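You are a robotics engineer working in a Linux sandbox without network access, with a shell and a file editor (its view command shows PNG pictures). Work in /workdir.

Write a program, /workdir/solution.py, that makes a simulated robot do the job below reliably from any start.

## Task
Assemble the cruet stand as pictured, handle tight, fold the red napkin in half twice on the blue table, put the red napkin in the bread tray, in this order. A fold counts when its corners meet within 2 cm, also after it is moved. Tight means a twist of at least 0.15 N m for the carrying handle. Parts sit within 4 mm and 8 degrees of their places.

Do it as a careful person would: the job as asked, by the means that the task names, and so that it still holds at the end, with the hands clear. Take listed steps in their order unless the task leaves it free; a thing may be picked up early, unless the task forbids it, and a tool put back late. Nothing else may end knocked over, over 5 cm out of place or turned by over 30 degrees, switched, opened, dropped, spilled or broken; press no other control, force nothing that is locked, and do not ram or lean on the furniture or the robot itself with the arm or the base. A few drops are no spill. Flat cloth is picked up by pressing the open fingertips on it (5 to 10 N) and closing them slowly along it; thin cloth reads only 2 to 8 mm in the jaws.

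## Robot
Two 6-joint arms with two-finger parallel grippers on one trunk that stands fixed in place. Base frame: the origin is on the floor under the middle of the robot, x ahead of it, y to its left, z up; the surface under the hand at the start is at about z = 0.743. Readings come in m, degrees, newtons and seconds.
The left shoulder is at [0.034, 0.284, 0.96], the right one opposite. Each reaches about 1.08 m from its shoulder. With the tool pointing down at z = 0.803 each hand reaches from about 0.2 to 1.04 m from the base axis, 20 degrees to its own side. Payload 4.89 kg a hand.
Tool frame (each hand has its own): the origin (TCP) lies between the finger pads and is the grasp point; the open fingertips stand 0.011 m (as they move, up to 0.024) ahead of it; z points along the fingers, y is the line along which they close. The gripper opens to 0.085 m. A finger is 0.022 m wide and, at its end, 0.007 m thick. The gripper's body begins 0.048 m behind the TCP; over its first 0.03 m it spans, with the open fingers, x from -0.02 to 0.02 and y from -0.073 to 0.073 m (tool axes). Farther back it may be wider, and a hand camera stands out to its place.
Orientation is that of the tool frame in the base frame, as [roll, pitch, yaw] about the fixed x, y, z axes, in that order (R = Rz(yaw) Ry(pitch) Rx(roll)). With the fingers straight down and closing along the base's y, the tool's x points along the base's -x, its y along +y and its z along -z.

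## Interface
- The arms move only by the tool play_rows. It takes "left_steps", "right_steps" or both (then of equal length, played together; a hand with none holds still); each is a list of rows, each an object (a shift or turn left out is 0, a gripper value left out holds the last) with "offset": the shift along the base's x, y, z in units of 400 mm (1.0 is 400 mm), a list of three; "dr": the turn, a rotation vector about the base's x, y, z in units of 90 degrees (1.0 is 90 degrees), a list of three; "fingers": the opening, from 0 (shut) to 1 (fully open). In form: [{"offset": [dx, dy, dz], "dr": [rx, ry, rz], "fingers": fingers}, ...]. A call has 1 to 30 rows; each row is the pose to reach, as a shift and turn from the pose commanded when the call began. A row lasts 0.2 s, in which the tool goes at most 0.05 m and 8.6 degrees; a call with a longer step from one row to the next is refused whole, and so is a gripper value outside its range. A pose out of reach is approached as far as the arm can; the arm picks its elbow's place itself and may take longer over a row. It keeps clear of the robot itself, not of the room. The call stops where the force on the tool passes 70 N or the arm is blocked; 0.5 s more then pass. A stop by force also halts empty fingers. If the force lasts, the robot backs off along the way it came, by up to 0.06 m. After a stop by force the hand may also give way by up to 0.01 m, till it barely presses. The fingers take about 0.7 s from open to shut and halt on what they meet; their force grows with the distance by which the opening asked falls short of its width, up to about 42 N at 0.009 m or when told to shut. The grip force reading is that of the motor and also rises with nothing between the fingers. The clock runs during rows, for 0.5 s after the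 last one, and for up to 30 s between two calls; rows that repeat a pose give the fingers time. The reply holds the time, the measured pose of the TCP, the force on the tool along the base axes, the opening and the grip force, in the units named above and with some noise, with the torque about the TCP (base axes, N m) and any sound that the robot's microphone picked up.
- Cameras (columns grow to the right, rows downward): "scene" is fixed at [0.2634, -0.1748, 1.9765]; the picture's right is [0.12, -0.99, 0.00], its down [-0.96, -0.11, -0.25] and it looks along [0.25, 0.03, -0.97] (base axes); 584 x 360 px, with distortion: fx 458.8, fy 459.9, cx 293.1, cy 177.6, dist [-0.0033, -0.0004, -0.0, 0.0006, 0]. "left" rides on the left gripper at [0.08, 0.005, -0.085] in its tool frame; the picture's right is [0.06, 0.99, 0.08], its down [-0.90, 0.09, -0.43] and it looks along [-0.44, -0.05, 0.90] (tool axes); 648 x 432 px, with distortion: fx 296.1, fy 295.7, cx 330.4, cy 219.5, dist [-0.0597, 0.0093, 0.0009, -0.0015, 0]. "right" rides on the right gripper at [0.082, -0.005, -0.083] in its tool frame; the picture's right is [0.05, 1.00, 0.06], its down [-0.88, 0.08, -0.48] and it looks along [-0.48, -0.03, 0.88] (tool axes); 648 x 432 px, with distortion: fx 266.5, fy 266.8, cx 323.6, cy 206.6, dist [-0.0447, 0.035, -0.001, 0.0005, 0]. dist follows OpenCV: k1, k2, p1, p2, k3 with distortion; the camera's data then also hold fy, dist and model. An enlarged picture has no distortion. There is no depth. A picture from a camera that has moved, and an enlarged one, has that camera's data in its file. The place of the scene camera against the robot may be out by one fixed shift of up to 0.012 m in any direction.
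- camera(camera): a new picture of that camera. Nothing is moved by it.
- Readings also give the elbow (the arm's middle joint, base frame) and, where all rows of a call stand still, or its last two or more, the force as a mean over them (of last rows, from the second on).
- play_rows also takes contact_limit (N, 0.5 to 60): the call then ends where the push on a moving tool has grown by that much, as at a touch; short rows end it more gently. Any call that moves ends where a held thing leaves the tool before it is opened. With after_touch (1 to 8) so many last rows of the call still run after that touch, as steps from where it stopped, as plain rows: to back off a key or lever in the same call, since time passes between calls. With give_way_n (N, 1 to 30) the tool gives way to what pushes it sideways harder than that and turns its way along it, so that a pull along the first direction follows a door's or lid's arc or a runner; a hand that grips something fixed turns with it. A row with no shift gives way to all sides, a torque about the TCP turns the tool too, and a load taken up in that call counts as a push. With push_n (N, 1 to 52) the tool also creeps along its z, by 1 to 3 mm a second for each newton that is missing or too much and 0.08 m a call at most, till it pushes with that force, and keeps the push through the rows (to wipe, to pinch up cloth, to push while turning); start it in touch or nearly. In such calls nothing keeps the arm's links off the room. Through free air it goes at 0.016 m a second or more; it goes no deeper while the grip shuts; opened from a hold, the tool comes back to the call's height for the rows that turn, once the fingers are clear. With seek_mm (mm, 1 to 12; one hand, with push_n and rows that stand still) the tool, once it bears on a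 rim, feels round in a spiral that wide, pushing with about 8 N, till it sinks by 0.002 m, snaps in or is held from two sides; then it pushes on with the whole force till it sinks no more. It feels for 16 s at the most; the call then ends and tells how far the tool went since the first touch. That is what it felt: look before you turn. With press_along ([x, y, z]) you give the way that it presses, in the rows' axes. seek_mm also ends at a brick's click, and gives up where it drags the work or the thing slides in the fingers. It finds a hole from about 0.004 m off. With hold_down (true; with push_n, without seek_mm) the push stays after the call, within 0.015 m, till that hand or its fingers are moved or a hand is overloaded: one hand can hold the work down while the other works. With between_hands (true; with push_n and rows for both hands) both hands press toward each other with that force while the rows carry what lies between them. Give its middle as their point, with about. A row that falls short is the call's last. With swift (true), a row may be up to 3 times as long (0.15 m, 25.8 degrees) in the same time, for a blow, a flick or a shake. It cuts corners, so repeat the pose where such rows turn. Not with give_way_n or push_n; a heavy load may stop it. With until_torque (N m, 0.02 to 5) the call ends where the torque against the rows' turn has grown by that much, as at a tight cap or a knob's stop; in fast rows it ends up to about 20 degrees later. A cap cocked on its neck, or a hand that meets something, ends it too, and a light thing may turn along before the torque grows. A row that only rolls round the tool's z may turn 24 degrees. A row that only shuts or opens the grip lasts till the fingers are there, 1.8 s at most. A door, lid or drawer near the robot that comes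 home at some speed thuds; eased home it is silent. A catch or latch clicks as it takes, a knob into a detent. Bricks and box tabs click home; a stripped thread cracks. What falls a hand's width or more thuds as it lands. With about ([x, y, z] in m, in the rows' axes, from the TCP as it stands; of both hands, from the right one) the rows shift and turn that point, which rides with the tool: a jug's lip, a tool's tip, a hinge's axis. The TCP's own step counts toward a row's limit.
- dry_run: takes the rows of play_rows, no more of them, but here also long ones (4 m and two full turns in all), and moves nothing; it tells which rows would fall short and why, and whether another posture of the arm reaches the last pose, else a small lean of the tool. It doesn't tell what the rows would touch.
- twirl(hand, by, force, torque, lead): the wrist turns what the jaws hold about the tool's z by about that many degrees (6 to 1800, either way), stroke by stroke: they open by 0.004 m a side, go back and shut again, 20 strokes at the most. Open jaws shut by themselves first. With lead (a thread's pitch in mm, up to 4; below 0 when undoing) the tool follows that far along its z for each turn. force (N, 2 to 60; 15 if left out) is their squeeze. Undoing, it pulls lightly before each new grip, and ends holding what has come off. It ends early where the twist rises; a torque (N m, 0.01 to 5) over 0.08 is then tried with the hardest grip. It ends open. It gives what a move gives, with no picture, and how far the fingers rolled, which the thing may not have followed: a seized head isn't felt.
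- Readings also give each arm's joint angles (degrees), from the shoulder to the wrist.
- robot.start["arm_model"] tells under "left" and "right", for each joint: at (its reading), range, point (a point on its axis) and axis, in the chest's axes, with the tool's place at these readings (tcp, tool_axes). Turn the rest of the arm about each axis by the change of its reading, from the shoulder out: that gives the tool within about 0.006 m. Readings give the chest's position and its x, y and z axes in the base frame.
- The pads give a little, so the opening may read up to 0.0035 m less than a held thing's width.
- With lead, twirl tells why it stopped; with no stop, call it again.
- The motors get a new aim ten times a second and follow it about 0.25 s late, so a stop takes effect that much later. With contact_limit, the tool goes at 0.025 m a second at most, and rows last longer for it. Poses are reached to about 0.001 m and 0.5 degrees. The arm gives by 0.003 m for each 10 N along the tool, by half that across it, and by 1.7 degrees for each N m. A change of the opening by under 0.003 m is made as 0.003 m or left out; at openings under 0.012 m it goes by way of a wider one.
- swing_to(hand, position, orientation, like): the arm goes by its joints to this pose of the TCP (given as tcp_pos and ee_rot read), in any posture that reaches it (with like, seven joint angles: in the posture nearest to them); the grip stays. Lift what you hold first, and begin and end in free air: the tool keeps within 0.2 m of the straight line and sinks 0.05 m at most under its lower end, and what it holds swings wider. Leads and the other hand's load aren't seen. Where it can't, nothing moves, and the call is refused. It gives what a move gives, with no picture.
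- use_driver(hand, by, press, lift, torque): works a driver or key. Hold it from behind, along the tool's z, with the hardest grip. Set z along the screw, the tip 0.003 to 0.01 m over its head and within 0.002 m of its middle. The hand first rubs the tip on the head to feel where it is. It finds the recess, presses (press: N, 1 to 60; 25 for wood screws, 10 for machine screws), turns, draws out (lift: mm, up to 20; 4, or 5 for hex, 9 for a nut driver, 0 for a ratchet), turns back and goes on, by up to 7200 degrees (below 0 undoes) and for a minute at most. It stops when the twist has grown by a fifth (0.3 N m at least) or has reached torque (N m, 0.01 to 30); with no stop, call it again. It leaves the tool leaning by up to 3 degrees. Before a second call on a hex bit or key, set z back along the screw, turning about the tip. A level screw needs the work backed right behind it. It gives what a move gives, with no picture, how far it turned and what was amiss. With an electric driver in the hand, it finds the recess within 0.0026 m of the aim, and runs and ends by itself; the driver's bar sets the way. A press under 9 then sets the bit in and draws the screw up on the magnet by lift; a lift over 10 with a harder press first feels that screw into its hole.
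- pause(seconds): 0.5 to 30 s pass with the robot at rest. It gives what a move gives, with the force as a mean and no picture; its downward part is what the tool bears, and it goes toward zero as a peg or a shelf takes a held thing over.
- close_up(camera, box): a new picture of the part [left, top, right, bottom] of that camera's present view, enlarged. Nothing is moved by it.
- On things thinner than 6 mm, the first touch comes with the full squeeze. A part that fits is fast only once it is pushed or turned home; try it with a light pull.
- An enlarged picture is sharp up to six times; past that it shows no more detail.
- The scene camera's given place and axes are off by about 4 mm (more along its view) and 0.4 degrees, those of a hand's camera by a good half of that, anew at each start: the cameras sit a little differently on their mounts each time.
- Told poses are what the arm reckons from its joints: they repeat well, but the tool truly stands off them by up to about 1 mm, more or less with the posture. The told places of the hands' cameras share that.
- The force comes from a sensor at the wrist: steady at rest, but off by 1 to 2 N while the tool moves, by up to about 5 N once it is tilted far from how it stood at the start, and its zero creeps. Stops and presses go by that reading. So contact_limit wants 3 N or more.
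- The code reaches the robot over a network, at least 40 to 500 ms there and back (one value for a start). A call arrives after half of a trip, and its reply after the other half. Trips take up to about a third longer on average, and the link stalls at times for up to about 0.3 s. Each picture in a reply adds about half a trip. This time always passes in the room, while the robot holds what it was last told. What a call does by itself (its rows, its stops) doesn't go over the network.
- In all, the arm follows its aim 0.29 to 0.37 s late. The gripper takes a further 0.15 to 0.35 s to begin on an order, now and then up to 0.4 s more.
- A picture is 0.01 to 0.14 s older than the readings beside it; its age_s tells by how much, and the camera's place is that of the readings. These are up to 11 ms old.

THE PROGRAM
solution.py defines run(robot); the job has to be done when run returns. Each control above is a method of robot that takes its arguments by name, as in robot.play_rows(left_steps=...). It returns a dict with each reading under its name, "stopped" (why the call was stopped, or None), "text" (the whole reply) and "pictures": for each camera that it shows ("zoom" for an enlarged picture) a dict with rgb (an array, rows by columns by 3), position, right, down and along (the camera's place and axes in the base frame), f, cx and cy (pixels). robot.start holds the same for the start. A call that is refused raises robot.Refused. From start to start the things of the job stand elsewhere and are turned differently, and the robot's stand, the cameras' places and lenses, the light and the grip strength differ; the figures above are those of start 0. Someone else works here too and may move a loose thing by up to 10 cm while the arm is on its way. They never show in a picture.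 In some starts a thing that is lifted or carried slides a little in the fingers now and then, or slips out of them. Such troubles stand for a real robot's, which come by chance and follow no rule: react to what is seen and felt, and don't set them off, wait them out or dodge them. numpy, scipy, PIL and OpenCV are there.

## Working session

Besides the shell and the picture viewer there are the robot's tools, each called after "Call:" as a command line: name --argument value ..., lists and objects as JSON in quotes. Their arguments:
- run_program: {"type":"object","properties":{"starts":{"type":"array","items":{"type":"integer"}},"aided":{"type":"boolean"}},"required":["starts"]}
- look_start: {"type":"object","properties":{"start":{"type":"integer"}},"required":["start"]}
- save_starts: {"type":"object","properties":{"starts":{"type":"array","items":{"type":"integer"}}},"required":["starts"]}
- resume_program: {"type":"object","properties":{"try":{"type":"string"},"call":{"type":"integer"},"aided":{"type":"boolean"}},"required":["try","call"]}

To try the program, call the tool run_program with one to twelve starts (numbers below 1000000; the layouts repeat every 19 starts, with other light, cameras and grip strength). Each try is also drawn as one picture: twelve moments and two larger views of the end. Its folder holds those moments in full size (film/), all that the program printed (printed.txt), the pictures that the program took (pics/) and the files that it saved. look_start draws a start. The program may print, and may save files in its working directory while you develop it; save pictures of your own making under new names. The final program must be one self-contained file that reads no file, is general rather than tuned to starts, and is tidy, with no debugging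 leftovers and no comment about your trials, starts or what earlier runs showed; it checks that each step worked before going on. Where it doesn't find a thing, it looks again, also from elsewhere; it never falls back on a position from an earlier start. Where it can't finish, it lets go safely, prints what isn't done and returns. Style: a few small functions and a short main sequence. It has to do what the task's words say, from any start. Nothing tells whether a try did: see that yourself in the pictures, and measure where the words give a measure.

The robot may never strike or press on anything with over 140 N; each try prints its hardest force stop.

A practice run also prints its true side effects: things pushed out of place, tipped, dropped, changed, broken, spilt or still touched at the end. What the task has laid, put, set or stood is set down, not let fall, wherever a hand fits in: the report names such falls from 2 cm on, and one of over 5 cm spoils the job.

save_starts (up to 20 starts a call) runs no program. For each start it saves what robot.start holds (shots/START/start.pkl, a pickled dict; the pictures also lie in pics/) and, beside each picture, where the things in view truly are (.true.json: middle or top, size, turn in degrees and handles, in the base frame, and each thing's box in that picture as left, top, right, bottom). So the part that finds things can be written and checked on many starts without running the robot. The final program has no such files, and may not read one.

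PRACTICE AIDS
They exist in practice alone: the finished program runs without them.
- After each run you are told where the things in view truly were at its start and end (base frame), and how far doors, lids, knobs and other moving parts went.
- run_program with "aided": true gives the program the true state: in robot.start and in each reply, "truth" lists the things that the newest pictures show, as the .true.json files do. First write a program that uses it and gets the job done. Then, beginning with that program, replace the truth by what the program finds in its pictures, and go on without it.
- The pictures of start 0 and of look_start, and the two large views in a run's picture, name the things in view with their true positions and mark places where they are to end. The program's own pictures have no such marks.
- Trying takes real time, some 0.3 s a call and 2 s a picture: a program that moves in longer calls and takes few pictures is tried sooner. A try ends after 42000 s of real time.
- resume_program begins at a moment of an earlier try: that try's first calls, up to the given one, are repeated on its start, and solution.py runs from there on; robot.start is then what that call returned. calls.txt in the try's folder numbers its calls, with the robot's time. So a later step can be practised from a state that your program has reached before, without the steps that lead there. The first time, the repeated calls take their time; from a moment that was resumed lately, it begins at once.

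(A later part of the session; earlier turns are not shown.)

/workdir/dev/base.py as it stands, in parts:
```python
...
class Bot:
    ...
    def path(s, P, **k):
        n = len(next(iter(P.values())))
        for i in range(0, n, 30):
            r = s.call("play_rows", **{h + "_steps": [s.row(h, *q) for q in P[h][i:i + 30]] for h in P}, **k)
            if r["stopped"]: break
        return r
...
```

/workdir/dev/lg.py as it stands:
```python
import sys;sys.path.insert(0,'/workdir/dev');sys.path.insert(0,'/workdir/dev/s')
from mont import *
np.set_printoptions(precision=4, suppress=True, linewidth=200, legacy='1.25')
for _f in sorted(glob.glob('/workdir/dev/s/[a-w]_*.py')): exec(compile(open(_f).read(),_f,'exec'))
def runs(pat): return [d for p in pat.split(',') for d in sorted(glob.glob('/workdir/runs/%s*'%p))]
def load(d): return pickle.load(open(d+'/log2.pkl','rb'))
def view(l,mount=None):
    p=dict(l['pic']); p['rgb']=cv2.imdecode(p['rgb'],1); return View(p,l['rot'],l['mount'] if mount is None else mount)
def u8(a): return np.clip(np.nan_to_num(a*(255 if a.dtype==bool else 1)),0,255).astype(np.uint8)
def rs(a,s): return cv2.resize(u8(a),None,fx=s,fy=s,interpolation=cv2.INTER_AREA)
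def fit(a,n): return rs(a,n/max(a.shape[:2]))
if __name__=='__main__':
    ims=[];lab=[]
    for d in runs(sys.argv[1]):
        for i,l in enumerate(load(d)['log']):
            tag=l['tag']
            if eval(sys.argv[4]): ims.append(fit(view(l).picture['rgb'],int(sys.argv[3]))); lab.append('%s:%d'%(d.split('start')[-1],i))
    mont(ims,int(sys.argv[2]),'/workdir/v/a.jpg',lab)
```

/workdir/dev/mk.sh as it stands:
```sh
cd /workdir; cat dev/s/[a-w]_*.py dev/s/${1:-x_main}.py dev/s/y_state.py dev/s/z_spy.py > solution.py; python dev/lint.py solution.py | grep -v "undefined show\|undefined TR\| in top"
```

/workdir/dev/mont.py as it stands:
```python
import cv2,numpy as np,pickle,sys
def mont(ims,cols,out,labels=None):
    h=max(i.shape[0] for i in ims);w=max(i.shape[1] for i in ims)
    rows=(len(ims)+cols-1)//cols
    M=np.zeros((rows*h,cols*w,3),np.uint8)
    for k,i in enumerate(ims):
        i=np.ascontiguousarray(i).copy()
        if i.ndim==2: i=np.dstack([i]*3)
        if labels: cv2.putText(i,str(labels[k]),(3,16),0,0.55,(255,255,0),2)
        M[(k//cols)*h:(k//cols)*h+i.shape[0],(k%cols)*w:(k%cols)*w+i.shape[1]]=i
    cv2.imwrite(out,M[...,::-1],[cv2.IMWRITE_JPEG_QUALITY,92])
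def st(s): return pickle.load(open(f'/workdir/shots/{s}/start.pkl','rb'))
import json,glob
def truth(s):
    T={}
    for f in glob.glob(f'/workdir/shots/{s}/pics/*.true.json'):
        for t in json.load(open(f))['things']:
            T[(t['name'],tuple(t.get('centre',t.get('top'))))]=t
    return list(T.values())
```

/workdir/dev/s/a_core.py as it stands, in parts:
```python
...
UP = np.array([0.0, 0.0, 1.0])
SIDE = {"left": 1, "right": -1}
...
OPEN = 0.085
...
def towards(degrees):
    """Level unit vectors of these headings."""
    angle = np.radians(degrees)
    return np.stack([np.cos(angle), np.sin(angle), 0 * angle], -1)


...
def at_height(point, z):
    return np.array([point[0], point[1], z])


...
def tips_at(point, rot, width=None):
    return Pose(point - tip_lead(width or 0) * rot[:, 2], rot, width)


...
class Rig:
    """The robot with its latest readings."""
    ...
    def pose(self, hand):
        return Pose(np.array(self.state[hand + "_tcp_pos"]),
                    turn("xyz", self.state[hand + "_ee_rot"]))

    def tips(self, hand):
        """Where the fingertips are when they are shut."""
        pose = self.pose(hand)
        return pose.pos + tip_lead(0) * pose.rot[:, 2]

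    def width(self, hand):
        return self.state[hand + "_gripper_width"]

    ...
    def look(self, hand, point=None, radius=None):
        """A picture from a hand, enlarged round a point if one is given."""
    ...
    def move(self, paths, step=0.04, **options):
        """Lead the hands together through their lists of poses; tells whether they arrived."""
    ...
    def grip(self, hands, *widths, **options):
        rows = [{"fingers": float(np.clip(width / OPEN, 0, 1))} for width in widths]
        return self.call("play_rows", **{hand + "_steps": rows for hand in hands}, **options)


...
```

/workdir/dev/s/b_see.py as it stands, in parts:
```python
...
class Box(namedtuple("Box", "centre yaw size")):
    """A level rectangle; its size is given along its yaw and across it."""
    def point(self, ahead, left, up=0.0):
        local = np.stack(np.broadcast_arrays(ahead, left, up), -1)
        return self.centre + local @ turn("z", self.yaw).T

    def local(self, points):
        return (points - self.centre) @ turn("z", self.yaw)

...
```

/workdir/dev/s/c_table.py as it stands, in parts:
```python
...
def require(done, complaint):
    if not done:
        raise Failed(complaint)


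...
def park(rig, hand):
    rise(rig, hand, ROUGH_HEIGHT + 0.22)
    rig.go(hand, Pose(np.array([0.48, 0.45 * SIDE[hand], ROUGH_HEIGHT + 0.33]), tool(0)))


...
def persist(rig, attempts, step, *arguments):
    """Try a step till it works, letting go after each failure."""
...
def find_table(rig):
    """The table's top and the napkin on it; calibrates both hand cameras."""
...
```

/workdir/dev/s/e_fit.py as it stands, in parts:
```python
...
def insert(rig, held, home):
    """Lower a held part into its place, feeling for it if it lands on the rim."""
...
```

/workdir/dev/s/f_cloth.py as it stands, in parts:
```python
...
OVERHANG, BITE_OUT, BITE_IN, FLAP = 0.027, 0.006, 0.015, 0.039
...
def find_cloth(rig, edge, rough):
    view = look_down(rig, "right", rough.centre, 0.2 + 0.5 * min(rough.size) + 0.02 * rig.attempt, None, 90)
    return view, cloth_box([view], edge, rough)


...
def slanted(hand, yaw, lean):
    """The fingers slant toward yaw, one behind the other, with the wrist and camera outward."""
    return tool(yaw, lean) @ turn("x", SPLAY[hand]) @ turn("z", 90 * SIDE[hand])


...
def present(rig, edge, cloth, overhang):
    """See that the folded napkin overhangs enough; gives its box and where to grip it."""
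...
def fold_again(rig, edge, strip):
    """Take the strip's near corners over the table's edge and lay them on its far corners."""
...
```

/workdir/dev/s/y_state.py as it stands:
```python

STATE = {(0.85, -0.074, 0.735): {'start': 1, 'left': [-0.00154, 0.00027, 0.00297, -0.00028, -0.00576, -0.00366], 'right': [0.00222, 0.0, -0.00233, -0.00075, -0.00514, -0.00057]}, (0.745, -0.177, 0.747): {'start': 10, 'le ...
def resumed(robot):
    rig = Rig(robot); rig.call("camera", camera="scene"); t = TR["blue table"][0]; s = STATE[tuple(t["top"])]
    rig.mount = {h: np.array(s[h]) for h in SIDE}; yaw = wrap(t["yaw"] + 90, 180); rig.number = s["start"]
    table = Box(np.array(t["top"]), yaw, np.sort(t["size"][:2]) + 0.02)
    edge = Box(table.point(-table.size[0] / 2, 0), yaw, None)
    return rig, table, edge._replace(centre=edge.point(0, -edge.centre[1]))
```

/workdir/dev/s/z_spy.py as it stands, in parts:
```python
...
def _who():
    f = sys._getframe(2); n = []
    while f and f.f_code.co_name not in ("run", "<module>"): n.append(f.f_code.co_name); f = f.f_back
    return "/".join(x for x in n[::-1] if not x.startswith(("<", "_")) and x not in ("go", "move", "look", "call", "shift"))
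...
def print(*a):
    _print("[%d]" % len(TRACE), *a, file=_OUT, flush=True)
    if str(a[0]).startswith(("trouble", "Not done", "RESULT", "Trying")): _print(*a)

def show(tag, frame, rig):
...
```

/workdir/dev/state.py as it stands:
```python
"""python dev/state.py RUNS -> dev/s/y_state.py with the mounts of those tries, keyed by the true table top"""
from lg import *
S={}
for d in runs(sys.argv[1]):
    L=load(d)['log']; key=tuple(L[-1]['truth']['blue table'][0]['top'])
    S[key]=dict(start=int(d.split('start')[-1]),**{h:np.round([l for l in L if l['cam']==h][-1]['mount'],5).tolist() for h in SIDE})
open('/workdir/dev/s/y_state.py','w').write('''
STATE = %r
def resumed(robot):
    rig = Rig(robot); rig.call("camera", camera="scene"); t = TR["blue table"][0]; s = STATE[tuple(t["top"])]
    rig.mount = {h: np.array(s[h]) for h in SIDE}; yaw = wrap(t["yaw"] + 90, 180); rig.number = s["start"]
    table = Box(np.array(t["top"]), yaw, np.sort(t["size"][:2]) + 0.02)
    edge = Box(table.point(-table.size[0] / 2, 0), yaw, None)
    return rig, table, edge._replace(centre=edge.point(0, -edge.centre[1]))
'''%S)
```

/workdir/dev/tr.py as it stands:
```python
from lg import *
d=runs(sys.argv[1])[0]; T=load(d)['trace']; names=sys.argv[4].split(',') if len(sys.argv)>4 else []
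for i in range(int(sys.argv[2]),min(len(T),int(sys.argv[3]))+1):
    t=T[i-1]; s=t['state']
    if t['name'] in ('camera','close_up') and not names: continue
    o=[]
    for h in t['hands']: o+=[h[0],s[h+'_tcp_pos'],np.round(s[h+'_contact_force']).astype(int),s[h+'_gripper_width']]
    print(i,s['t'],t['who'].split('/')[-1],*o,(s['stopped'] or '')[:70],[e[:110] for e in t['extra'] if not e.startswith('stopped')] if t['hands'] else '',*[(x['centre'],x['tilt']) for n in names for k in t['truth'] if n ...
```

```bash
cd /workdir && python dev/lg.py 049_start119,049_start60 3 600 "'fold_again' in tag or 'turn_to_edge' in tag and l['args']"; for s in 59 60 61 63 64 65 68; do grep -A22 "true edge" runs/049_start$s/out.txt | grep "present\|scoop\|laid"| head -4 | cut -c1-200; done; python dev/tr.py 049_start119 243 252 | cut -c1-200
```

```text
[271] present [[-27,-63,0],[-21,-67,1],[302,-60,2],[297,-55,1]] max 329 tip [143,54,157]
[275] scoop [(0.0021, [-1.1, 1.0, -1.4]), (0.0021, [-0.2, -0.3, 1.3])]
[275] scooped [[-1,-61,30],[-1,-63,30],[302,-57,2],[296,-53,1]] max 304 tip [10,-54,13]
[278] laid [[269,-50,34],[269,-52,33],[301,-61,2],[295,-57,1]] max 46 tip [269,-43,14]
[243] present [[-27,-121,-5],[-20,-121,-2],[302,-113,2],[297,-110,1]] max 329 tip [135,0,158]
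[247] scoop [(0.0022, [0.0, 0.5, 1.0]), (0.0022, [2.0, 0.0, 2.4])]
[247] scooped [[-2,-118,31],[-2,-117,31],[302,-113,2],[297,-111,1]] max 306 tip [8,-107,14]
[250] laid [[268,-110,35],[268,-109,34],[301,-115,2],[295,-113,1]] max 48 tip [267,-98,14]
[241] present [[-25,-168,-7],[-18,-170,-3],[304,-161,1],[297,-160,0]] max 329 tip [140,-47,153]
[245] scoop [(0.0021, [-0.8, -0.7, 3.1]), (0.0021, [1.7, 0.1, 1.5])]
[245] scooped [[0,-166,30],[0,-165,30],[304,-161,1],[297,-160,0]] max 306 tip [9,-157,13]
[248] laid [[269,-157,33],[270,-156,32],[305,-161,1],[298,-160,0]] max 48 tip [269,-148,13]
[245] present [[-27,-184,-2],[-20,-188,0],[303,-179,2],[296,-175,1]] max 330 tip [143,-65,158]
[249] scoop [(0.0019, [-0.8, 0.7, 0.7]), (0.0019, [2.3, 0.0, 2.6])]
[249] scooped [[-2,-182,31],[-1,-184,31],[302,-177,2],[296,-173,1]] max 305 tip [9,-175,13]
[252] laid [[269,-171,36],[269,-173,34],[300,-181,2],[293,-178,1]] max 47 tip [269,-164,14]
[236] present [[-28,-150,-9],[-20,-152,-4],[302,-146,1],[294,-144,0]] max 330 tip [139,-31,152]
[240] scoop [(0.0019, [-0.9, -1.2, -1.5]), (0.0019, [1.4, -1.0, 2.9])]
[240] scooped [[-2,-149,32],[-2,-147,32],[302,-145,1],[294,-144,0]] max 306 tip [9,-137,14]
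[243] laid [[270,-143,36],[271,-141,35],[304,-145,1],[296,-144,0]] max 49 tip [270,-130,14]
[239] present [[-24,-62,-7],[-19,-67,-1],[302,-60,1],[297,-50,1]] max 326 tip [141,52,154]
[243] scoop [(0.0019, [-0.8, 0.5, -0.3]), (0.0019, [1.2, 1.5, 0.7])]
[243] scooped [[-2,-59,28],[-2,-60,30],[302,-60,1],[297,-50,1]] max 305 tip [9,-53,14]
[246] laid [[269,-52,32],[269,-53,32],[303,-59,1],[298,-50,1]] max 47 tip [270,-46,14]
[242] present [[-27,-42,-2],[-20,-46,-1],[302,-40,1],[296,-34,0]] max 330 tip [145,69,154]
[246] scoop [(0.002, [1.6, 1.0, 1.0]), (0.002, [-0.8, 1.3, 0.7])]
[246] scooped [[-2,-41,28],[-1,-42,29],[302,-35,1],[295,-30,0]] max 305 tip [8,-32,14]
[249] laid [[267,-29,31],[267,-30,31],[299,-38,1],[292,-35,0]] max 45 tip [268,-21,13]
244 443.9 play l [0.4279, -0.0031, 0.8008] [0 1 0] 0.0852 r [0.4291, -0.1406, 0.8008] [0 2 2] 0.0852  []
245 447.2 play l [0.4511, -0.0023, 0.7529] [0 1 0] 0.0852 r [0.4534, -0.1404, 0.7523] [-1  2  1] 0.0852  []
246 450.4 play l [0.4339, 0.0, 0.7821] [1 1 1] 0.0021 r [0.4359, -0.141, 0.7826] [-1  1  2] 0.0021  []
247 451.2 grip l [0.4341, 0.0, 0.7821] [1 1 0] 0.0021 r [0.436, -0.141, 0.7827] [-1  1  2] 0.0021  []
248 454.1 play l [0.5754, 0.0018, 0.8915] [0 0 0] 0.0021 r [0.578, -0.1391, 0.893] [-1 -1  0] 0.0021  []
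250 457.8 play l [0.7061, 0.0134, 0.7863] [ 0 -1  0] 0.0021 r [0.7078, -0.1272, 0.7864] [-1  0  1] 0.0021  []
251 461.2 play l [0.7448, 0.0141, 0.8555] [0 0 0] 0.0219 r [0.7471, -0.1269, 0.8561] [ 0 -1  1] 0.0219  []
252 462.4 play l [0.7454, 0.0139, 0.963] [0 0 0] 0.0219  []
```

View /workdir/v/a.jpg

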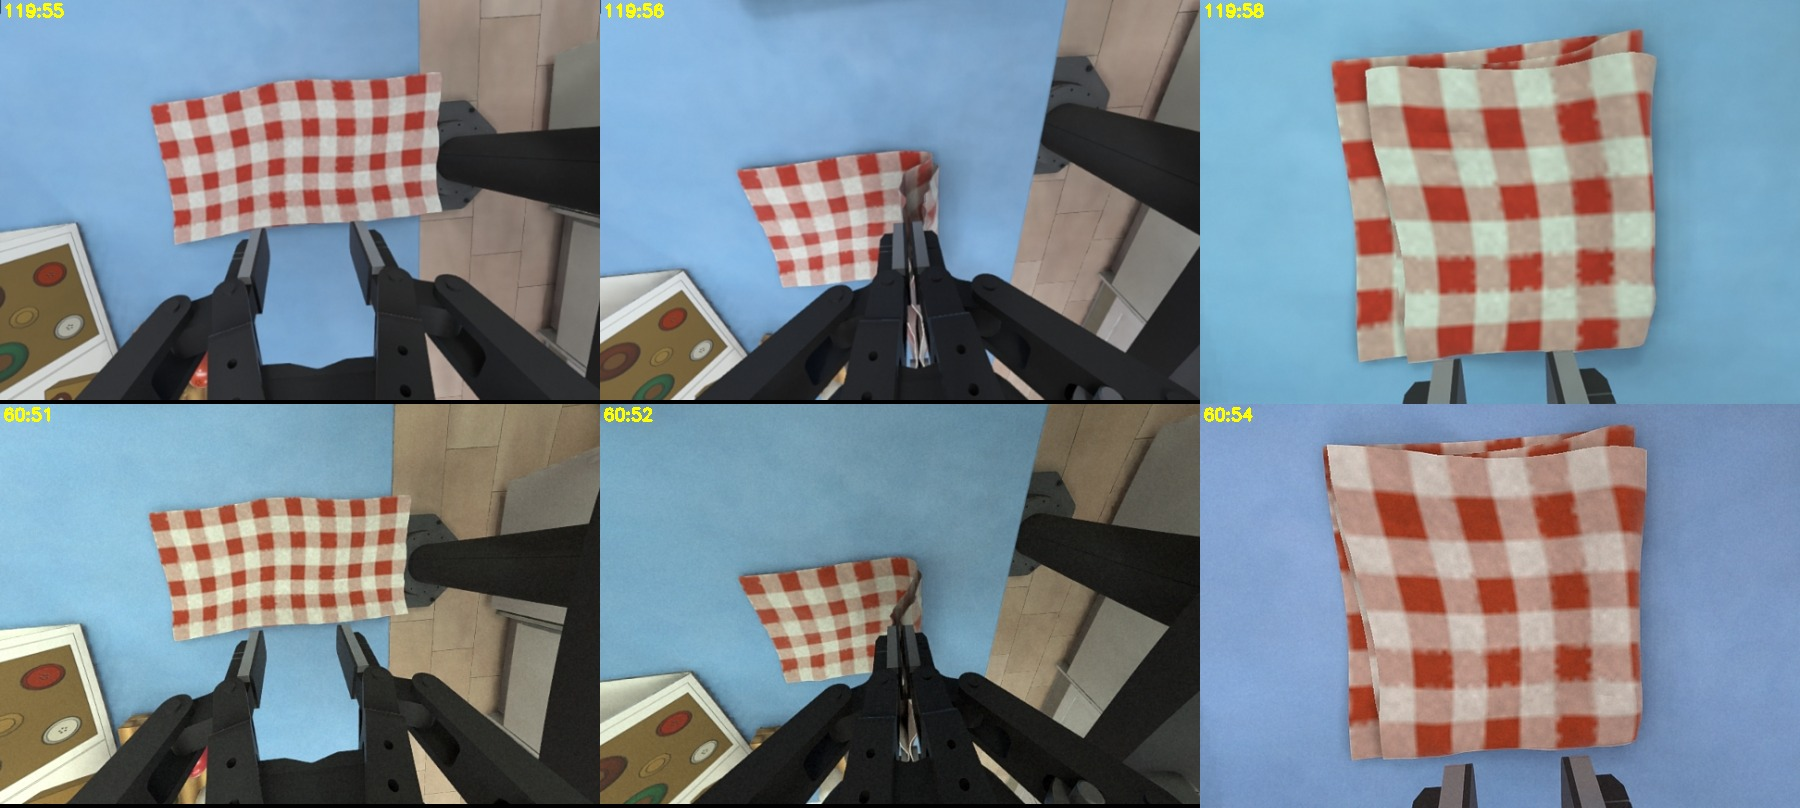

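```bash
cd /workdir && cat dev/s/x_dry.py; python dev/t14.py | cut -c1-160; python dev/state.py 046,049 && cat > dev/s/x_f2.py <<'EOF'


def run(robot):
    rig, table, edge = resumed(robot)
    strip = Box(at_height(TR["red napkin"][0]["centre"], edge.centre[2]), edge.yaw, (0.325, 0.16))
    _play = Rig.play
    def play(self, rows, options, tolerance=0.004):
        n = 2 if STEPWISE and "scoop" in _who() and rows[0]["right"].pos[2] < edge.centre[2] + 0.02 else 30
        for i in range(0, len(rows), n):
            ok = _play(self, rows[i:i + n], options, tolerance)
            if STEPWISE and "scoop" in _who(): rig.tag = "snap hand"; rig.look("right"); rig.tag = ""; show("step", edge, rig)
        return ok
    Rig.play = play
    square = fold_again(rig, edge, strip); find_cloth(rig, edge, square); show("RESULT f2", edge, rig)
STEPWISE = True
EOF
sh dev/mk.sh x_f2
```

```text
import re
def slanted(hand, yaw, lean, splay):
    return tool(yaw, lean) @ turn("x", SIDE[hand] * splay) @ turn("z", 90 * SIDE[hand])
def run(robot):
    rig, table, edge = resumed(robot)
    def lt(h, x, y, th, ln, back, up, w):
        rot = slanted(h, 0, th, ln)
        return tips_at(np.array([x - 0.005 - back, y + 0.068 * SIDE[h], 0.735 + up]) + w / 2 * rot[:, 1] * np.sign(rot[2, 1]), rot, w)
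    rig.move({h: [lt(h, 0.5, 0, 30, 20, 0, 0.2, OPEN)] for h in SIDE})
    print("RESULT", [(rig.pose(h).rot.round(2).tolist(), rig.state[h + "_joint angles"]) for h in SIDE])
    def test(P):
        t = robot.dry_run(**{h + "_steps": [rig.row(h, P[h])] for h in P})["text"]
        m = re.search(r"short by ([\d.]+)", t)
        return "   ." if not m else t[0] + ("b" if "body" in t else "j" if "joint " in t.split("short by")[0] else "o" if "other" in t.split("short by")[0] else "r") + "%02d" % min(99, round(float(m.group(1)) * 1000))
    for x, y in ((0.5, 0), (0.372, 0), (0.395, -0.05), (0.395, -0.145), (0.425, -0.17)):
        print("RESULT", x, y, " | ".join(" ".join(test({h: lt(h, x, y, th, ln, 0.035, -0.035, OPEN) for h in SIDE}) + test({h: lt(h, x, y, th, ln, 0, 0.004, 0) for h in SIDE}) for ln in (8, 13, 18)) for th in (30, 36, 42)))
s  edge_x tyaw | nap(u,v,yaw) | stand(u,v,yaw) right | tray(u,v,yaw,size) left near | others
 0 0.412 -3.0 | 0.196 -0.161  -1 | 0.306 0.146   4 0.065 | 0.261 -0.486 -16 [0.242 0.242] -0.336 0.112 tbl -0.14 []
 1 0.546 -2.0 | 0.224 -0.097   0 | 0.304 0.219  -4 0.138 | -0.546 -0.019   2 [0.1 0.1] 0.033 -0.597 tbl -0.06 []
 2 0.383  3.0 | 0.218 0.032   3 | 0.323 0.354   4 0.266 | 0.231 -0.272  14 [0.242 0.242] -0.126 0.084 tbl 0.06 []
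 3 0.453  1.0 | 0.227 -0.071   0 | 0.317 0.236  -4 0.153 | 0.285 -0.391  23 [0.223 0.223] -0.244 0.139 tbl -0.04 []
 4 0.445 -3.0 | 0.221 -0.125   0 | 0.308 0.194   1 0.107 | 0.206 -0.425 -13 [0.232 0.232] -0.286 0.068 tbl -0.08 []
 5 0.438  1.0 | 0.192 -0.094   4 | 0.315 0.200  -7 0.117 | 0.144 -0.400   2 [0.227 0.227] -0.282 0.026 tbl -0.07 []
 6 0.501  0.0 | 0.222 -0.110  -2 | 0.299 0.176  -1 0.090 | 0.185 -0.439  -1 [0.232 0.232] -0.321 0.068 tbl -0.11 []
 7 0.573 -1.0 | 0.226 -0.079   1 | 0.302 0.218  -4 0.125 | -0.573 -0.010   1 [0.1 0.1] 0.041 -0.624 tbl -0.04 []
 8 0.457  0.0 | 0.227 0.025   1 | 0.287 0.331  -8 0.248 | 0.206 -0.266   7 [0.239 0.239] -0.133 0.072 tbl 0.06 []
 9 0.526 -3.0 | 0.226 -0.167   0 | 0.300 0.091  -2 0.013 | 0.253 -0.454  -1 [0.225 0.225] -0.340 0.139 tbl -0.13 []
10 0.453 -5.0 | 0.204 -0.189  -2 | 0.325 0.119  12 0.033 | -0.451 -0.039   5 [0.1 0.1] 0.015 -0.505 tbl -0.15 []
11 0.450  3.0 | 0.203 0.069  -6 | 0.293 0.409  -1 0.327 | 0.267 -0.232  -5 [0.225 0.225] -0.110 0.145 tbl 0.10 []
12 0.532 -1.0 | 0.201 -0.143   2 | 0.287 0.188   9 0.104 | 0.135 -0.432   0 [0.233 0.233] -0.315 0.019 tbl -0.11 []
13 0.470 -4.0 | 0.212 -0.032  -4 | 0.322 0.242  -2 0.161 | 0.162 -0.353  19 [0.224 0.224] -0.210 0.020 tbl 0.00 []
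14 0.406  2.0 | 0.225 -0.056  -4 | 0.295 0.236  -9 0.150 | 0.278 -0.356   6 [0.225 0.225] -0.232 0.154 tbl -0.02 []
15 0.442  2.0 | 0.222 -0.055  -3 | 0.279 0.236  -7 0.148 | 0.230 -0.362  11 [0.219 0.219] -0.234 0.101 tbl -0.02 []
16 0.441 -4.0 | 0.227 -0.140   0 | 0.280 0.139   8 0.050 | 0.210 -0.472   8 [0.217 0.217] -0.350 0.088 tbl -0.10 []
17 0.500 -1.0 | 0.225 -0.047  -5 | 0.283 0.258 -44 0.158 | 0.230 -0.336  -3 [0.222 0.222] -0.219 0.114 tbl -0.01 []
18 0.572 -1.0 | 0.221 -0.045  -3 | 0.235 0.265  -3 0.187 | -0.572 -0.010   1 [0.1 0.1] 0.041 -0.622 tbl -0.01 []
undefined _who in play
unused: ['find_table', 'assemble', 'front_edge', 'fold_once', 'turn_to_edge', 'lay_in_tray', 'lies_in_tray'] lines 1270
```

Call:
resume_program --try "049_start119" --call 243 --aided true

```text
start 119: the program ran to its end; ended at 476 s after 31 calls; force stops 0; side effects: none; picture: runs/050_start119/film.png
truly, at the start (base frame, m): cruet stand middle [0.75, 0.206, 0.767], turned -96.0 degrees; oil cruet middle [0.78, 0.426, 0.794], turned -137.0 degrees; vinegar cruet middle [0.63, 0.343, 0.794], turned 48.0 degrees; salt pot middle [0.553, 0.254, 0.774], turned -87.0 degrees; paprika pot middle [0.619, 0.266, 0.774], turned 90.0 degrees; cork stopper middle [0.628, 0.167, 0.76], turned 133.0 degrees; cork stopper middle [0.554, 0.152, 0.76], turned 64.0 degrees; carrying handle middle [0.73, 0.336, 0.808], turned -51.0 degrees; red napkin middle [0.632, -0.091, 0.75], its own corners [[0.447, 0.056, 0.75], [0.486, -0.265, 0.75], [0.808, -0.232, 0.75], [0.768, 0.089, 0.75]], 100% lying open; blue table top [0.746, -0.065, 0.749], turned -89.0 degrees; bread tray inside top [0.589, -0.397, 0.754], turned -87.0 degrees; bread tray middle [0.589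, -0.397, 0.762], turned -87.0 degrees; cruet leaflet middle [0.943, 0.2, 0.881], turned -87.0 degrees; red tape gun middle [0.617, 0.566, 0.778], turned 42.0 degrees
truly, at the end (base frame, m): cruet stand middle [0.751, 0.206, 0.767], turned -93.0 degrees; oil cruet middle [0.782, 0.245, 0.805], turned -137.0 degrees; vinegar cruet middle [0.778, 0.163, 0.805], turned 48.0 degrees; salt pot middle [0.718, 0.248, 0.785], turned -87.0 degrees; paprika pot middle [0.714, 0.167, 0.785], turned 91.0 degrees; cork stopper middle [0.778, 0.163, 0.849], turned 133.0 degrees; cork stopper middle [0.782, 0.245, 0.849], turned 64.0 degrees; carrying handle middle [0.751, 0.206, 0.832], turned -3.0 degrees; red napkin middle [0.658, -0.06, 0.753], its own corners [[0.726, -0.132, 0.753], [0.726, -0.133, 0.752], [0.739, -0.141, 0.751], [0.733, -0.137, 0.75]], 28% lying open; blue table top [0.746, -0.065, 0.749], turned -89.0 degrees; cruet leaflet middle [0.943, 0.2, 0.881], turned -87.0 degrees; red tape gun middle [0.617, 0.566, 0.778], turned 42.0 degrees; bread tray middle [0.589, -0.397, 0.762], turned -87.0 degrees
RESULT f2 [[286,-137,4],[286,-138,3],[299,-146,2],[293,-142,1]] max 16
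```

```bash
cd /workdir && cat runs/050_start119/out.txt | cut -c1-200; python - <<'EOF'
import sys; sys.path.insert(0,'dev'); sys.argv=['x']
from lg import *
L=[l for l in load(runs('050')[0])['log'] if l['tag']=='snap hand']
mont([rs(view(l).picture['rgb'][170:400,200:500],1.5) for l in L],4,'/workdir/v/a.jpg',[str(l['call']) for l in L])
EOF
```

```text
[5] filled 0.9851224724642447 0.05035128805620609 [ 0.147  -0.0714  0.    ] 0.0
[5] lack -1.0889078689253068e-05 [ 0.306  -0.1485  0.    ]
[5] present [[-26,-151,-7],[-20,-154,-3],[302,-146,2],[295,-142,1]] max 328 tip [138,-25,154]
[5] rim [0.     0.0086 0.    ]
[5] rim [ 0.     -0.1554  0.    ]
[7] step [[-26,-151,-7],[-20,-154,-3],[302,-146,2],[295,-142,1]] max 328 tip [3,-139,31]
[9] step [[-26,-151,-8],[-20,-154,-3],[302,-146,2],[295,-142,1]] max 328 tip [27,-140,-16]
[11] step [[-22,-150,8],[-19,-153,8],[302,-146,2],[295,-142,1]] max 324 tip [32,-140,-1]
[13] step [[-14,-148,25],[-12,-150,24],[302,-146,2],[295,-142,1]] max 317 tip [37,-139,15]
[15] step [[-4,-147,23],[-3,-150,23],[302,-146,2],[295,-142,1]] max 307 tip [27,-140,19]
[17] step [[2,-147,27],[3,-149,28],[302,-146,2],[295,-142,1]] max 301 tip [22,-140,20]
[19] step [[16,-145,27],[18,-146,28],[302,-146,2],[295,-142,1]] max 287 tip [18,-141,18]
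[21] step [[3,-146,22],[3,-147,22],[302,-146,2],[295,-142,1]] max 300 tip [8,-141,13]
[22] scoop [(0.0021, [-0.3, 0.6, 0.8]), (0.0021, [-0.5, 1.7, 1.8])]
[22] scooped [[3,-146,22],[3,-147,22],[302,-146,2],[295,-142,1]] max 300 tip [8,-141,13]
[24] far [ 0.3069 -0.1453  0.    ]
[24] apex [[138,-146,131],[139,-146,129],[301,-146,2],[295,-142,1]] max 208 tip [139,-141,120]
[25] laid [[267,-135,25],[268,-136,23],[300,-145,2],[293,-142,1]] max 41 tip [268,-130,14]
[31] filled 1.0 0.06186868686868687 [ 0.2209 -0.0633  0.    ] 0.0
[31] RESULT f2 [[286,-137,4],[286,-138,3],[299,-146,2],[293,-142,1]] max 16
```

View /workdir/v/a.jpg

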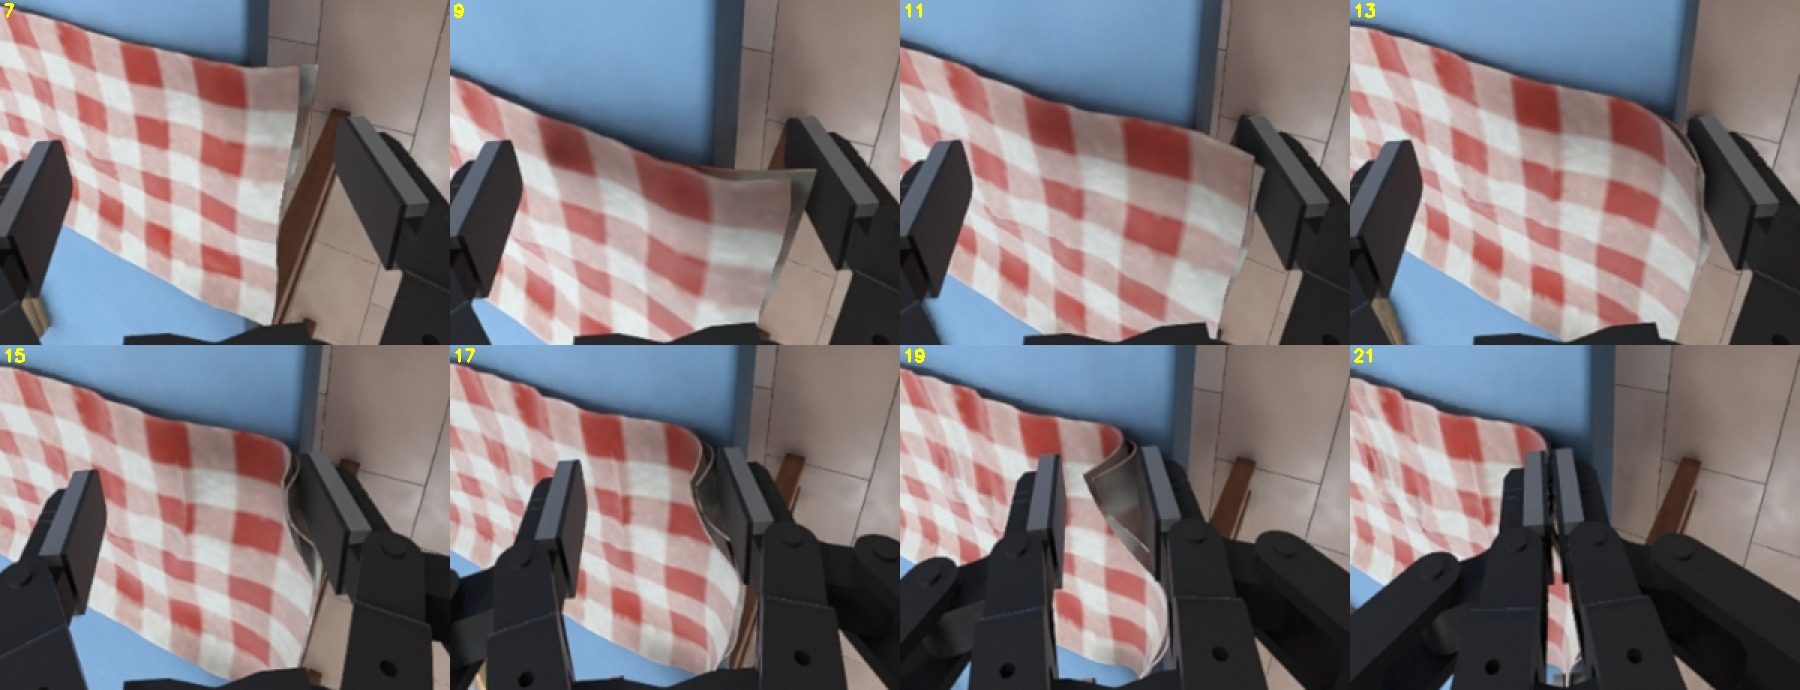

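```bash
cd /workdir && cat > dev/s/x_var.py <<'EOF'


def try_scoop(rig, edge, bites, yaw, lean, end, depth=None, lo=-0.01):
    def lower_tips(*stations, **options):
        paths = {}
        for hand, bite in bites.items():
            rot = slanted(hand, yaw, lean)
            paths[hand] = [tips_at(bite + ahead * towards(yaw) + up * UP + SIDE[hand] * width / 2 * rot[:, 1], rot, width) for ahead, up, width in stations]
        require(rig.move(paths, **options), "the table's edge cannot be reached")
    deepest = depth or 0.018 - OPEN * np.sin(np.radians(lean))
    C0 = np.array(TR["red napkin"][0]["own_corners"])
    lower_tips((-0.034, 0.16, OPEN), (-0.034, 0.02, OPEN))
    lower_tips((-0.034, deepest + 0.005, OPEN), (lo, deepest, OPEN), contact_limit=8)
    lower_tips((0, 0.003, OPEN), *np.linspace((0, 0.007, 0.075), (*end, 0.015), 7), (*end, 0), step=0.008)
    rig.grip(bites, 0); rig.tag = "snap hand"; rig.look("right"); rig.tag = ""
    C = np.array(TR["red napkin"][0]["own_corners"]); n = 2 if len(bites) == 2 else 4
    loc = ((C - rig.tips("right")) @ rig.pose("right").rot)[:n]
    print("VAR", n, lean, end, lo, "pre", np.round(Box(bites["right"], yaw, None).local(C0)[:n] * 1000).astype(int).T.tolist(), "flap", np.round(-loc[:, 2] * 1000).astype(int), "x", np.round(loc[:, 0] * 1000).astype(int), [rig.width(h) for h in bites])
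    lower_tips((-0.002, 0.007, 0), *[(-0.002, 0.007, 0.03)] * 4, (-0.045, 0.01, 0.03), (-0.045, 0.05, 0.03), step=0.008)

def run(robot):
    rig = Rig(robot)
    table, napkin = find_table(rig)
    park(rig, "left")
    t = [TR[k][0] for k in TR if "stand" in k and "leaflet" not in k][0]
    stand = Box(np.array(t["centre"]), t["yaw"], t["size"][:2])
    edge = persist(rig, 3, front_edge, rig, table)
    strip = persist(rig, 4, fold_once, rig, edge, napkin, stand)
    for end in ((0.012, 0.022), (0.008, 0.014), (0.018, 0.024), (0.015, 0.013)):
        strip, bites = present(rig, edge, strip, OVERHANG)
        try_scoop(rig, edge, bites, edge.yaw, 32, end); park(rig, "left")
    square = persist(rig, 4, fold_again, rig, edge, strip)
    square = persist(rig, 3, turn_to_edge, rig, edge, square)
    for lean, end in ((40, (0.012, 0.022)), (40, (0.005, 0.014)), (40, (0.015, 0.013)), (55, (0.008, 0.018)), (55, (0.015, 0.013))):
        bite = {"right": Box(present(rig, edge, square, OVERHANG + 0.006)[1]["right"], edge.yaw, None).point(-0.007, 0.015)}
        try_scoop(rig, edge, bite, edge.yaw + 55, lean, end, -0.034)
EOF
sh dev/mk.sh x_var
```

```text
unused: ['assemble', 'lay_in_tray', 'lies_in_tray', 'resumed'] lines 1291
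```

Call:
run_program --starts '[119,18,64,9]' --aided true

```text
start 119: the program ran to its end; ended at 374 s after 177 calls; force stops 0; side effects: none; picture: runs/051_start119/film.png
truly, at the start (base frame, m): cruet stand middle [0.75, 0.206, 0.767], turned -96.0 degrees; oil cruet middle [0.78, 0.426, 0.794], turned -137.0 degrees; vinegar cruet middle [0.63, 0.343, 0.794], turned 48.0 degrees; salt pot middle [0.553, 0.254, 0.774], turned -87.0 degrees; paprika pot middle [0.619, 0.266, 0.774], turned 90.0 degrees; cork stopper middle [0.628, 0.167, 0.76], turned 133.0 degrees; cork stopper middle [0.554, 0.152, 0.76], turned 64.0 degrees; carrying handle middle [0.73, 0.336, 0.808], turned -51.0 degrees; red napkin middle [0.632, -0.091, 0.75], its own corners [[0.447, 0.056, 0.75], [0.486, -0.265, 0.75], [0.808, -0.232, 0.75], [0.768, 0.089, 0.75]], 100% lying open; blue table top [0.746, -0.065, 0.749], turned -89.0 degrees; bread tray inside top [0.589, -0.397, 0.754], turned -87.0 degrees; bread tray middle [0.589, -0.397, 0.762], turned -87.0 degrees; cruet leaflet middle [0.943, 0.2, 0.881], turned -87.0 degrees; red tape gun middle [0.617, 0.566, 0.778], turned 42.0 degrees
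truly, at the end (base frame, m): cruet stand middle [0.75, 0.206, 0.767], turned -96.0 degrees; oil cruet middle [0.78, 0.426, 0.794], turned -137.0 degrees; vinegar cruet middle [0.63, 0.343, 0.794], turned 48.0 degrees; salt pot middle [0.553, 0.254, 0.774], turned -87.0 degrees; paprika pot middle [0.619, 0.266, 0.774], turned 90.0 degrees; cork stopper middle [0.628, 0.167, 0.76], turned 133.0 degrees; cork stopper middle [0.554, 0.152, 0.76], turned 64.0 degrees; carrying handle middle [0.73, 0.336, 0.808], turned -51.0 degrees; red napkin middle [0.484, -0.018, 0.751], its own corners [[0.413, -0.071, 0.745], [0.423, -0.077, 0.749], [0.415, -0.093, 0.743], [0.418, -0.096, 0.744]], 26% lying open; blue table top [0.746, -0.065, 0.749], turned -89.0 degrees; bread tray inside top [0.589, -0.397, 0.754], turned -87.0 degrees; bread tray middle [0.589, -0.397, 0.762], turned -87.0 degrees; red tape gun middle [0.617, 0.566, 0.778], turned 42.0 degrees
RESULT f2 [[282,-150,3],[292,-146,3],[305,-151,1],[300,-140,1]] max 23
CRASH Failed("the table's edge cannot be reached")

start 18: the program ran to its end; ended at 437 s after 193 calls; force stops 0; side effects: none; picture: runs/051_start18/film.png
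truly, at the start (base frame, m): cruet stand middle [0.811, 0.261, 0.753], turned 86.0 degrees; oil cruet middle [0.925, 0.454, 0.78], turned 138.0 degrees; vinegar cruet middle [0.784, 0.437, 0.78], turned -35.0 degrees; salt pot middle [0.624, 0.268, 0.76], turned -4.0 degrees; paprika pot middle [0.706, 0.268, 0.76], turned 50.0 degrees; cork stopper middle [0.693, 0.35, 0.746], turned -9.0 degrees; cork stopper middle [0.614, 0.385, 0.746], turned 142.0 degrees; carrying handle middle [0.801, 0.39, 0.795], turned -80.0 degrees; red napkin middle [0.792, -0.049, 0.736], its own corners [[0.637, 0.129, 0.736], [0.617, -0.193, 0.736], [0.938, -0.22, 0.736], [0.958, 0.103, 0.736]], 100% lying open; blue table top [0.878, -0.014, 0.736], turned -91.0 degrees; bread tray inside top [0.799, -0.356, 0.74], turned -115.0 degrees; syrup bottle middle [0.633, 0.662, 0.801], turned 96.0 degrees
truly, at the end (base frame, m): cruet stand middle [0.811, 0.261, 0.753], turned 86.0 degrees; oil cruet middle [0.925, 0.454, 0.78], turned 138.0 degrees; vinegar cruet middle [0.784, 0.437, 0.78], turned -35.0 degrees; salt pot middle [0.624, 0.268, 0.76], turned -4.0 degrees; paprika pot middle [0.706, 0.268, 0.76], turned 50.0 degrees; cork stopper middle [0.693, 0.35, 0.746], turned -9.0 degrees; cork stopper middle [0.614, 0.385, 0.746], turned 142.0 degrees; carrying handle middle [0.801, 0.39, 0.795], turned -80.0 degrees; red napkin middle [0.613, 0.02, 0.736], its own corners [[0.547, -0.035, 0.73], [0.554, -0.048, 0.73], [0.554, -0.049, 0.728], [0.551, -0.052, 0.725]], 24% lying open; blue table top [0.878, -0.014, 0.736], turned -91.0 degrees; bread tray inside top [0.799, -0.356, 0.74], turned -115.0 degrees; syrup bottle middle [0.633, 0.662, 0.801], turned 96.0 degrees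; bread tray middle [0.799, -0.356, 0.747], turned -115.0 degrees
RESULT f2 [[289,-82,10],[293,-80,2],[303,-86,0],[294,-83,-1]] max 18

start 64: the program ran to its end; ended at 493 s after 188 calls; force stops 0; side effects: none; picture: runs/051_start64/film.png
truly, at the start (base frame, m): cruet stand middle [0.879, 0.213, 0.77], turned -95.0 degrees; oil cruet middle [0.639, 0.426, 0.802], turned 56.0 degrees; vinegar cruet middle [0.648, 0.195, 0.802], turned -62.0 degrees; salt pot middle [0.686, 0.3, 0.779], turned 144.0 degrees; paprika pot middle [0.71, 0.382, 0.779], turned 122.0 degrees; cork stopper middle [0.809, 0.386, 0.762], turned -115.0 degrees; cork stopper middle [0.77, 0.244, 0.762], turned 107.0 degrees; carrying handle middle [0.859, 0.344, 0.819], turned -97.0 degrees; red napkin middle [0.798, -0.083, 0.75], its own corners [[0.628, 0.081, 0.75], [0.635, -0.242, 0.75], [0.959, -0.241, 0.75], [0.951, 0.082, 0.75]], 100% lying open; blue table top [0.879, -0.045, 0.75], turned -91.0 degrees; bread tray inside top [0.845, -0.403, 0.755], turned -75.0 degrees
truly, at the end (base frame, m): cruet stand middle [0.879, 0.213, 0.77], turned -95.0 degrees; oil cruet middle [0.639, 0.426, 0.802], turned 56.0 degrees; vinegar cruet middle [0.648, 0.195, 0.802], turned -62.0 degrees; salt pot middle [0.686, 0.3, 0.779], turned 144.0 degrees; paprika pot middle [0.71, 0.382, 0.779], turned 122.0 degrees; cork stopper middle [0.809, 0.386, 0.762], turned -115.0 degrees; cork stopper middle [0.77, 0.244, 0.762], turned 107.0 degrees; carrying handle middle [0.859, 0.344, 0.819], turned -97.0 degrees; red napkin middle [0.61, -0.027, 0.751], its own corners [[0.539, -0.086, 0.731], [0.546, -0.088, 0.738], [0.544, -0.102, 0.735], [0.549, -0.104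, 0.739]], 26% lying open; blue table top [0.879, -0.045, 0.75], turned -91.0 degrees; bread tray inside top [0.845, -0.403, 0.755], turned -75.0 degrees; bread tray middle [0.845, -0.403, 0.762], turned -75.0 degrees
RESULT f2 [[292,-153,2],[300,-145,3],[311,-149,0],[309,-136,1]] max 24

start 9: the program ran to its end; ended at 311 s after 134 calls; force stops 0; side effects: none; picture: runs/051_start9/film.png
truly, at the start (base frame, m): cruet stand middle [0.83, 0.075, 0.75], turned -95.0 degrees; oil cruet middle [0.664, 0.243, 0.777], turned -141.0 degrees; vinegar cruet middle [0.879, 0.33, 0.777], turned 54.0 degrees; salt pot middle [0.653, 0.345, 0.757], turned 57.0 degrees; paprika pot middle [0.633, 0.146, 0.757], turned 168.0 degrees; cork stopper middle [0.581, 0.061, 0.743], turned 173.0 degrees; cork stopper middle [0.627, 0.057, 0.743], turned -141.0 degrees; carrying handle middle [0.785, 0.281, 0.791], turned -88.0 degrees; red napkin middle [0.743, -0.179, 0.732], its own corners [[0.583, -0.005, 0.733], [0.571, -0.328, 0.733], [0.894, -0.346, 0.733], [0.906, -0.023, 0.733]], 100% lying open; blue table top [0.825, -0.15, 0.732], turned -93.0 degrees; bread tray inside top [0.755, -0.467, 0.737], turned -94.0 degrees; red tape gun middle [0.779, 0.474, 0.761], turned -4.0 degrees; bread tray middle [0.755, -0.467, 0.745], turned -94.0 degrees
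truly, at the end (base frame, m): cruet stand middle [0.83, 0.075, 0.75], turned -95.0 degrees; oil cruet middle [0.664, 0.243, 0.777], turned -141.0 degrees; vinegar cruet middle [0.879, 0.33, 0.777], turned 54.0 degrees; salt pot middle [0.653, 0.345, 0.757], turned 57.0 degrees; paprika pot middle [0.633, 0.146, 0.757], turned 168.0 degrees; cork stopper middle [0.581, 0.061, 0.743], turned 173.0 degrees; cork stopper middle [0.627, 0.057, 0.743], turned -141.0 degrees; carrying handle middle [0.785, 0.281, 0.791], turned -88.0 degrees; red napkin middle [0.659, -0.189, 0.734], its own corners [[0.514, -0.255, 0.744], [0.525, -0.247, 0.742], [0.805, -0.278, 0.733], [0.804, -0.266, 0.733]], 51% lying open; blue table top [0.825, -0.15, 0.732], turned -93.0 degrees; bread tray inside top [0.755, -0.467, 0.737], turned -94.0 degrees; bread tray middle [0.755, -0.467, 0.745], turned -94.0 degrees
Trying again: the napkin is not in the fingers
Trying again: the table's edge cannot be reached
Trying again: the napkin is not in the fingers
CRASH Failed('the napkin is not in the fingers')
```

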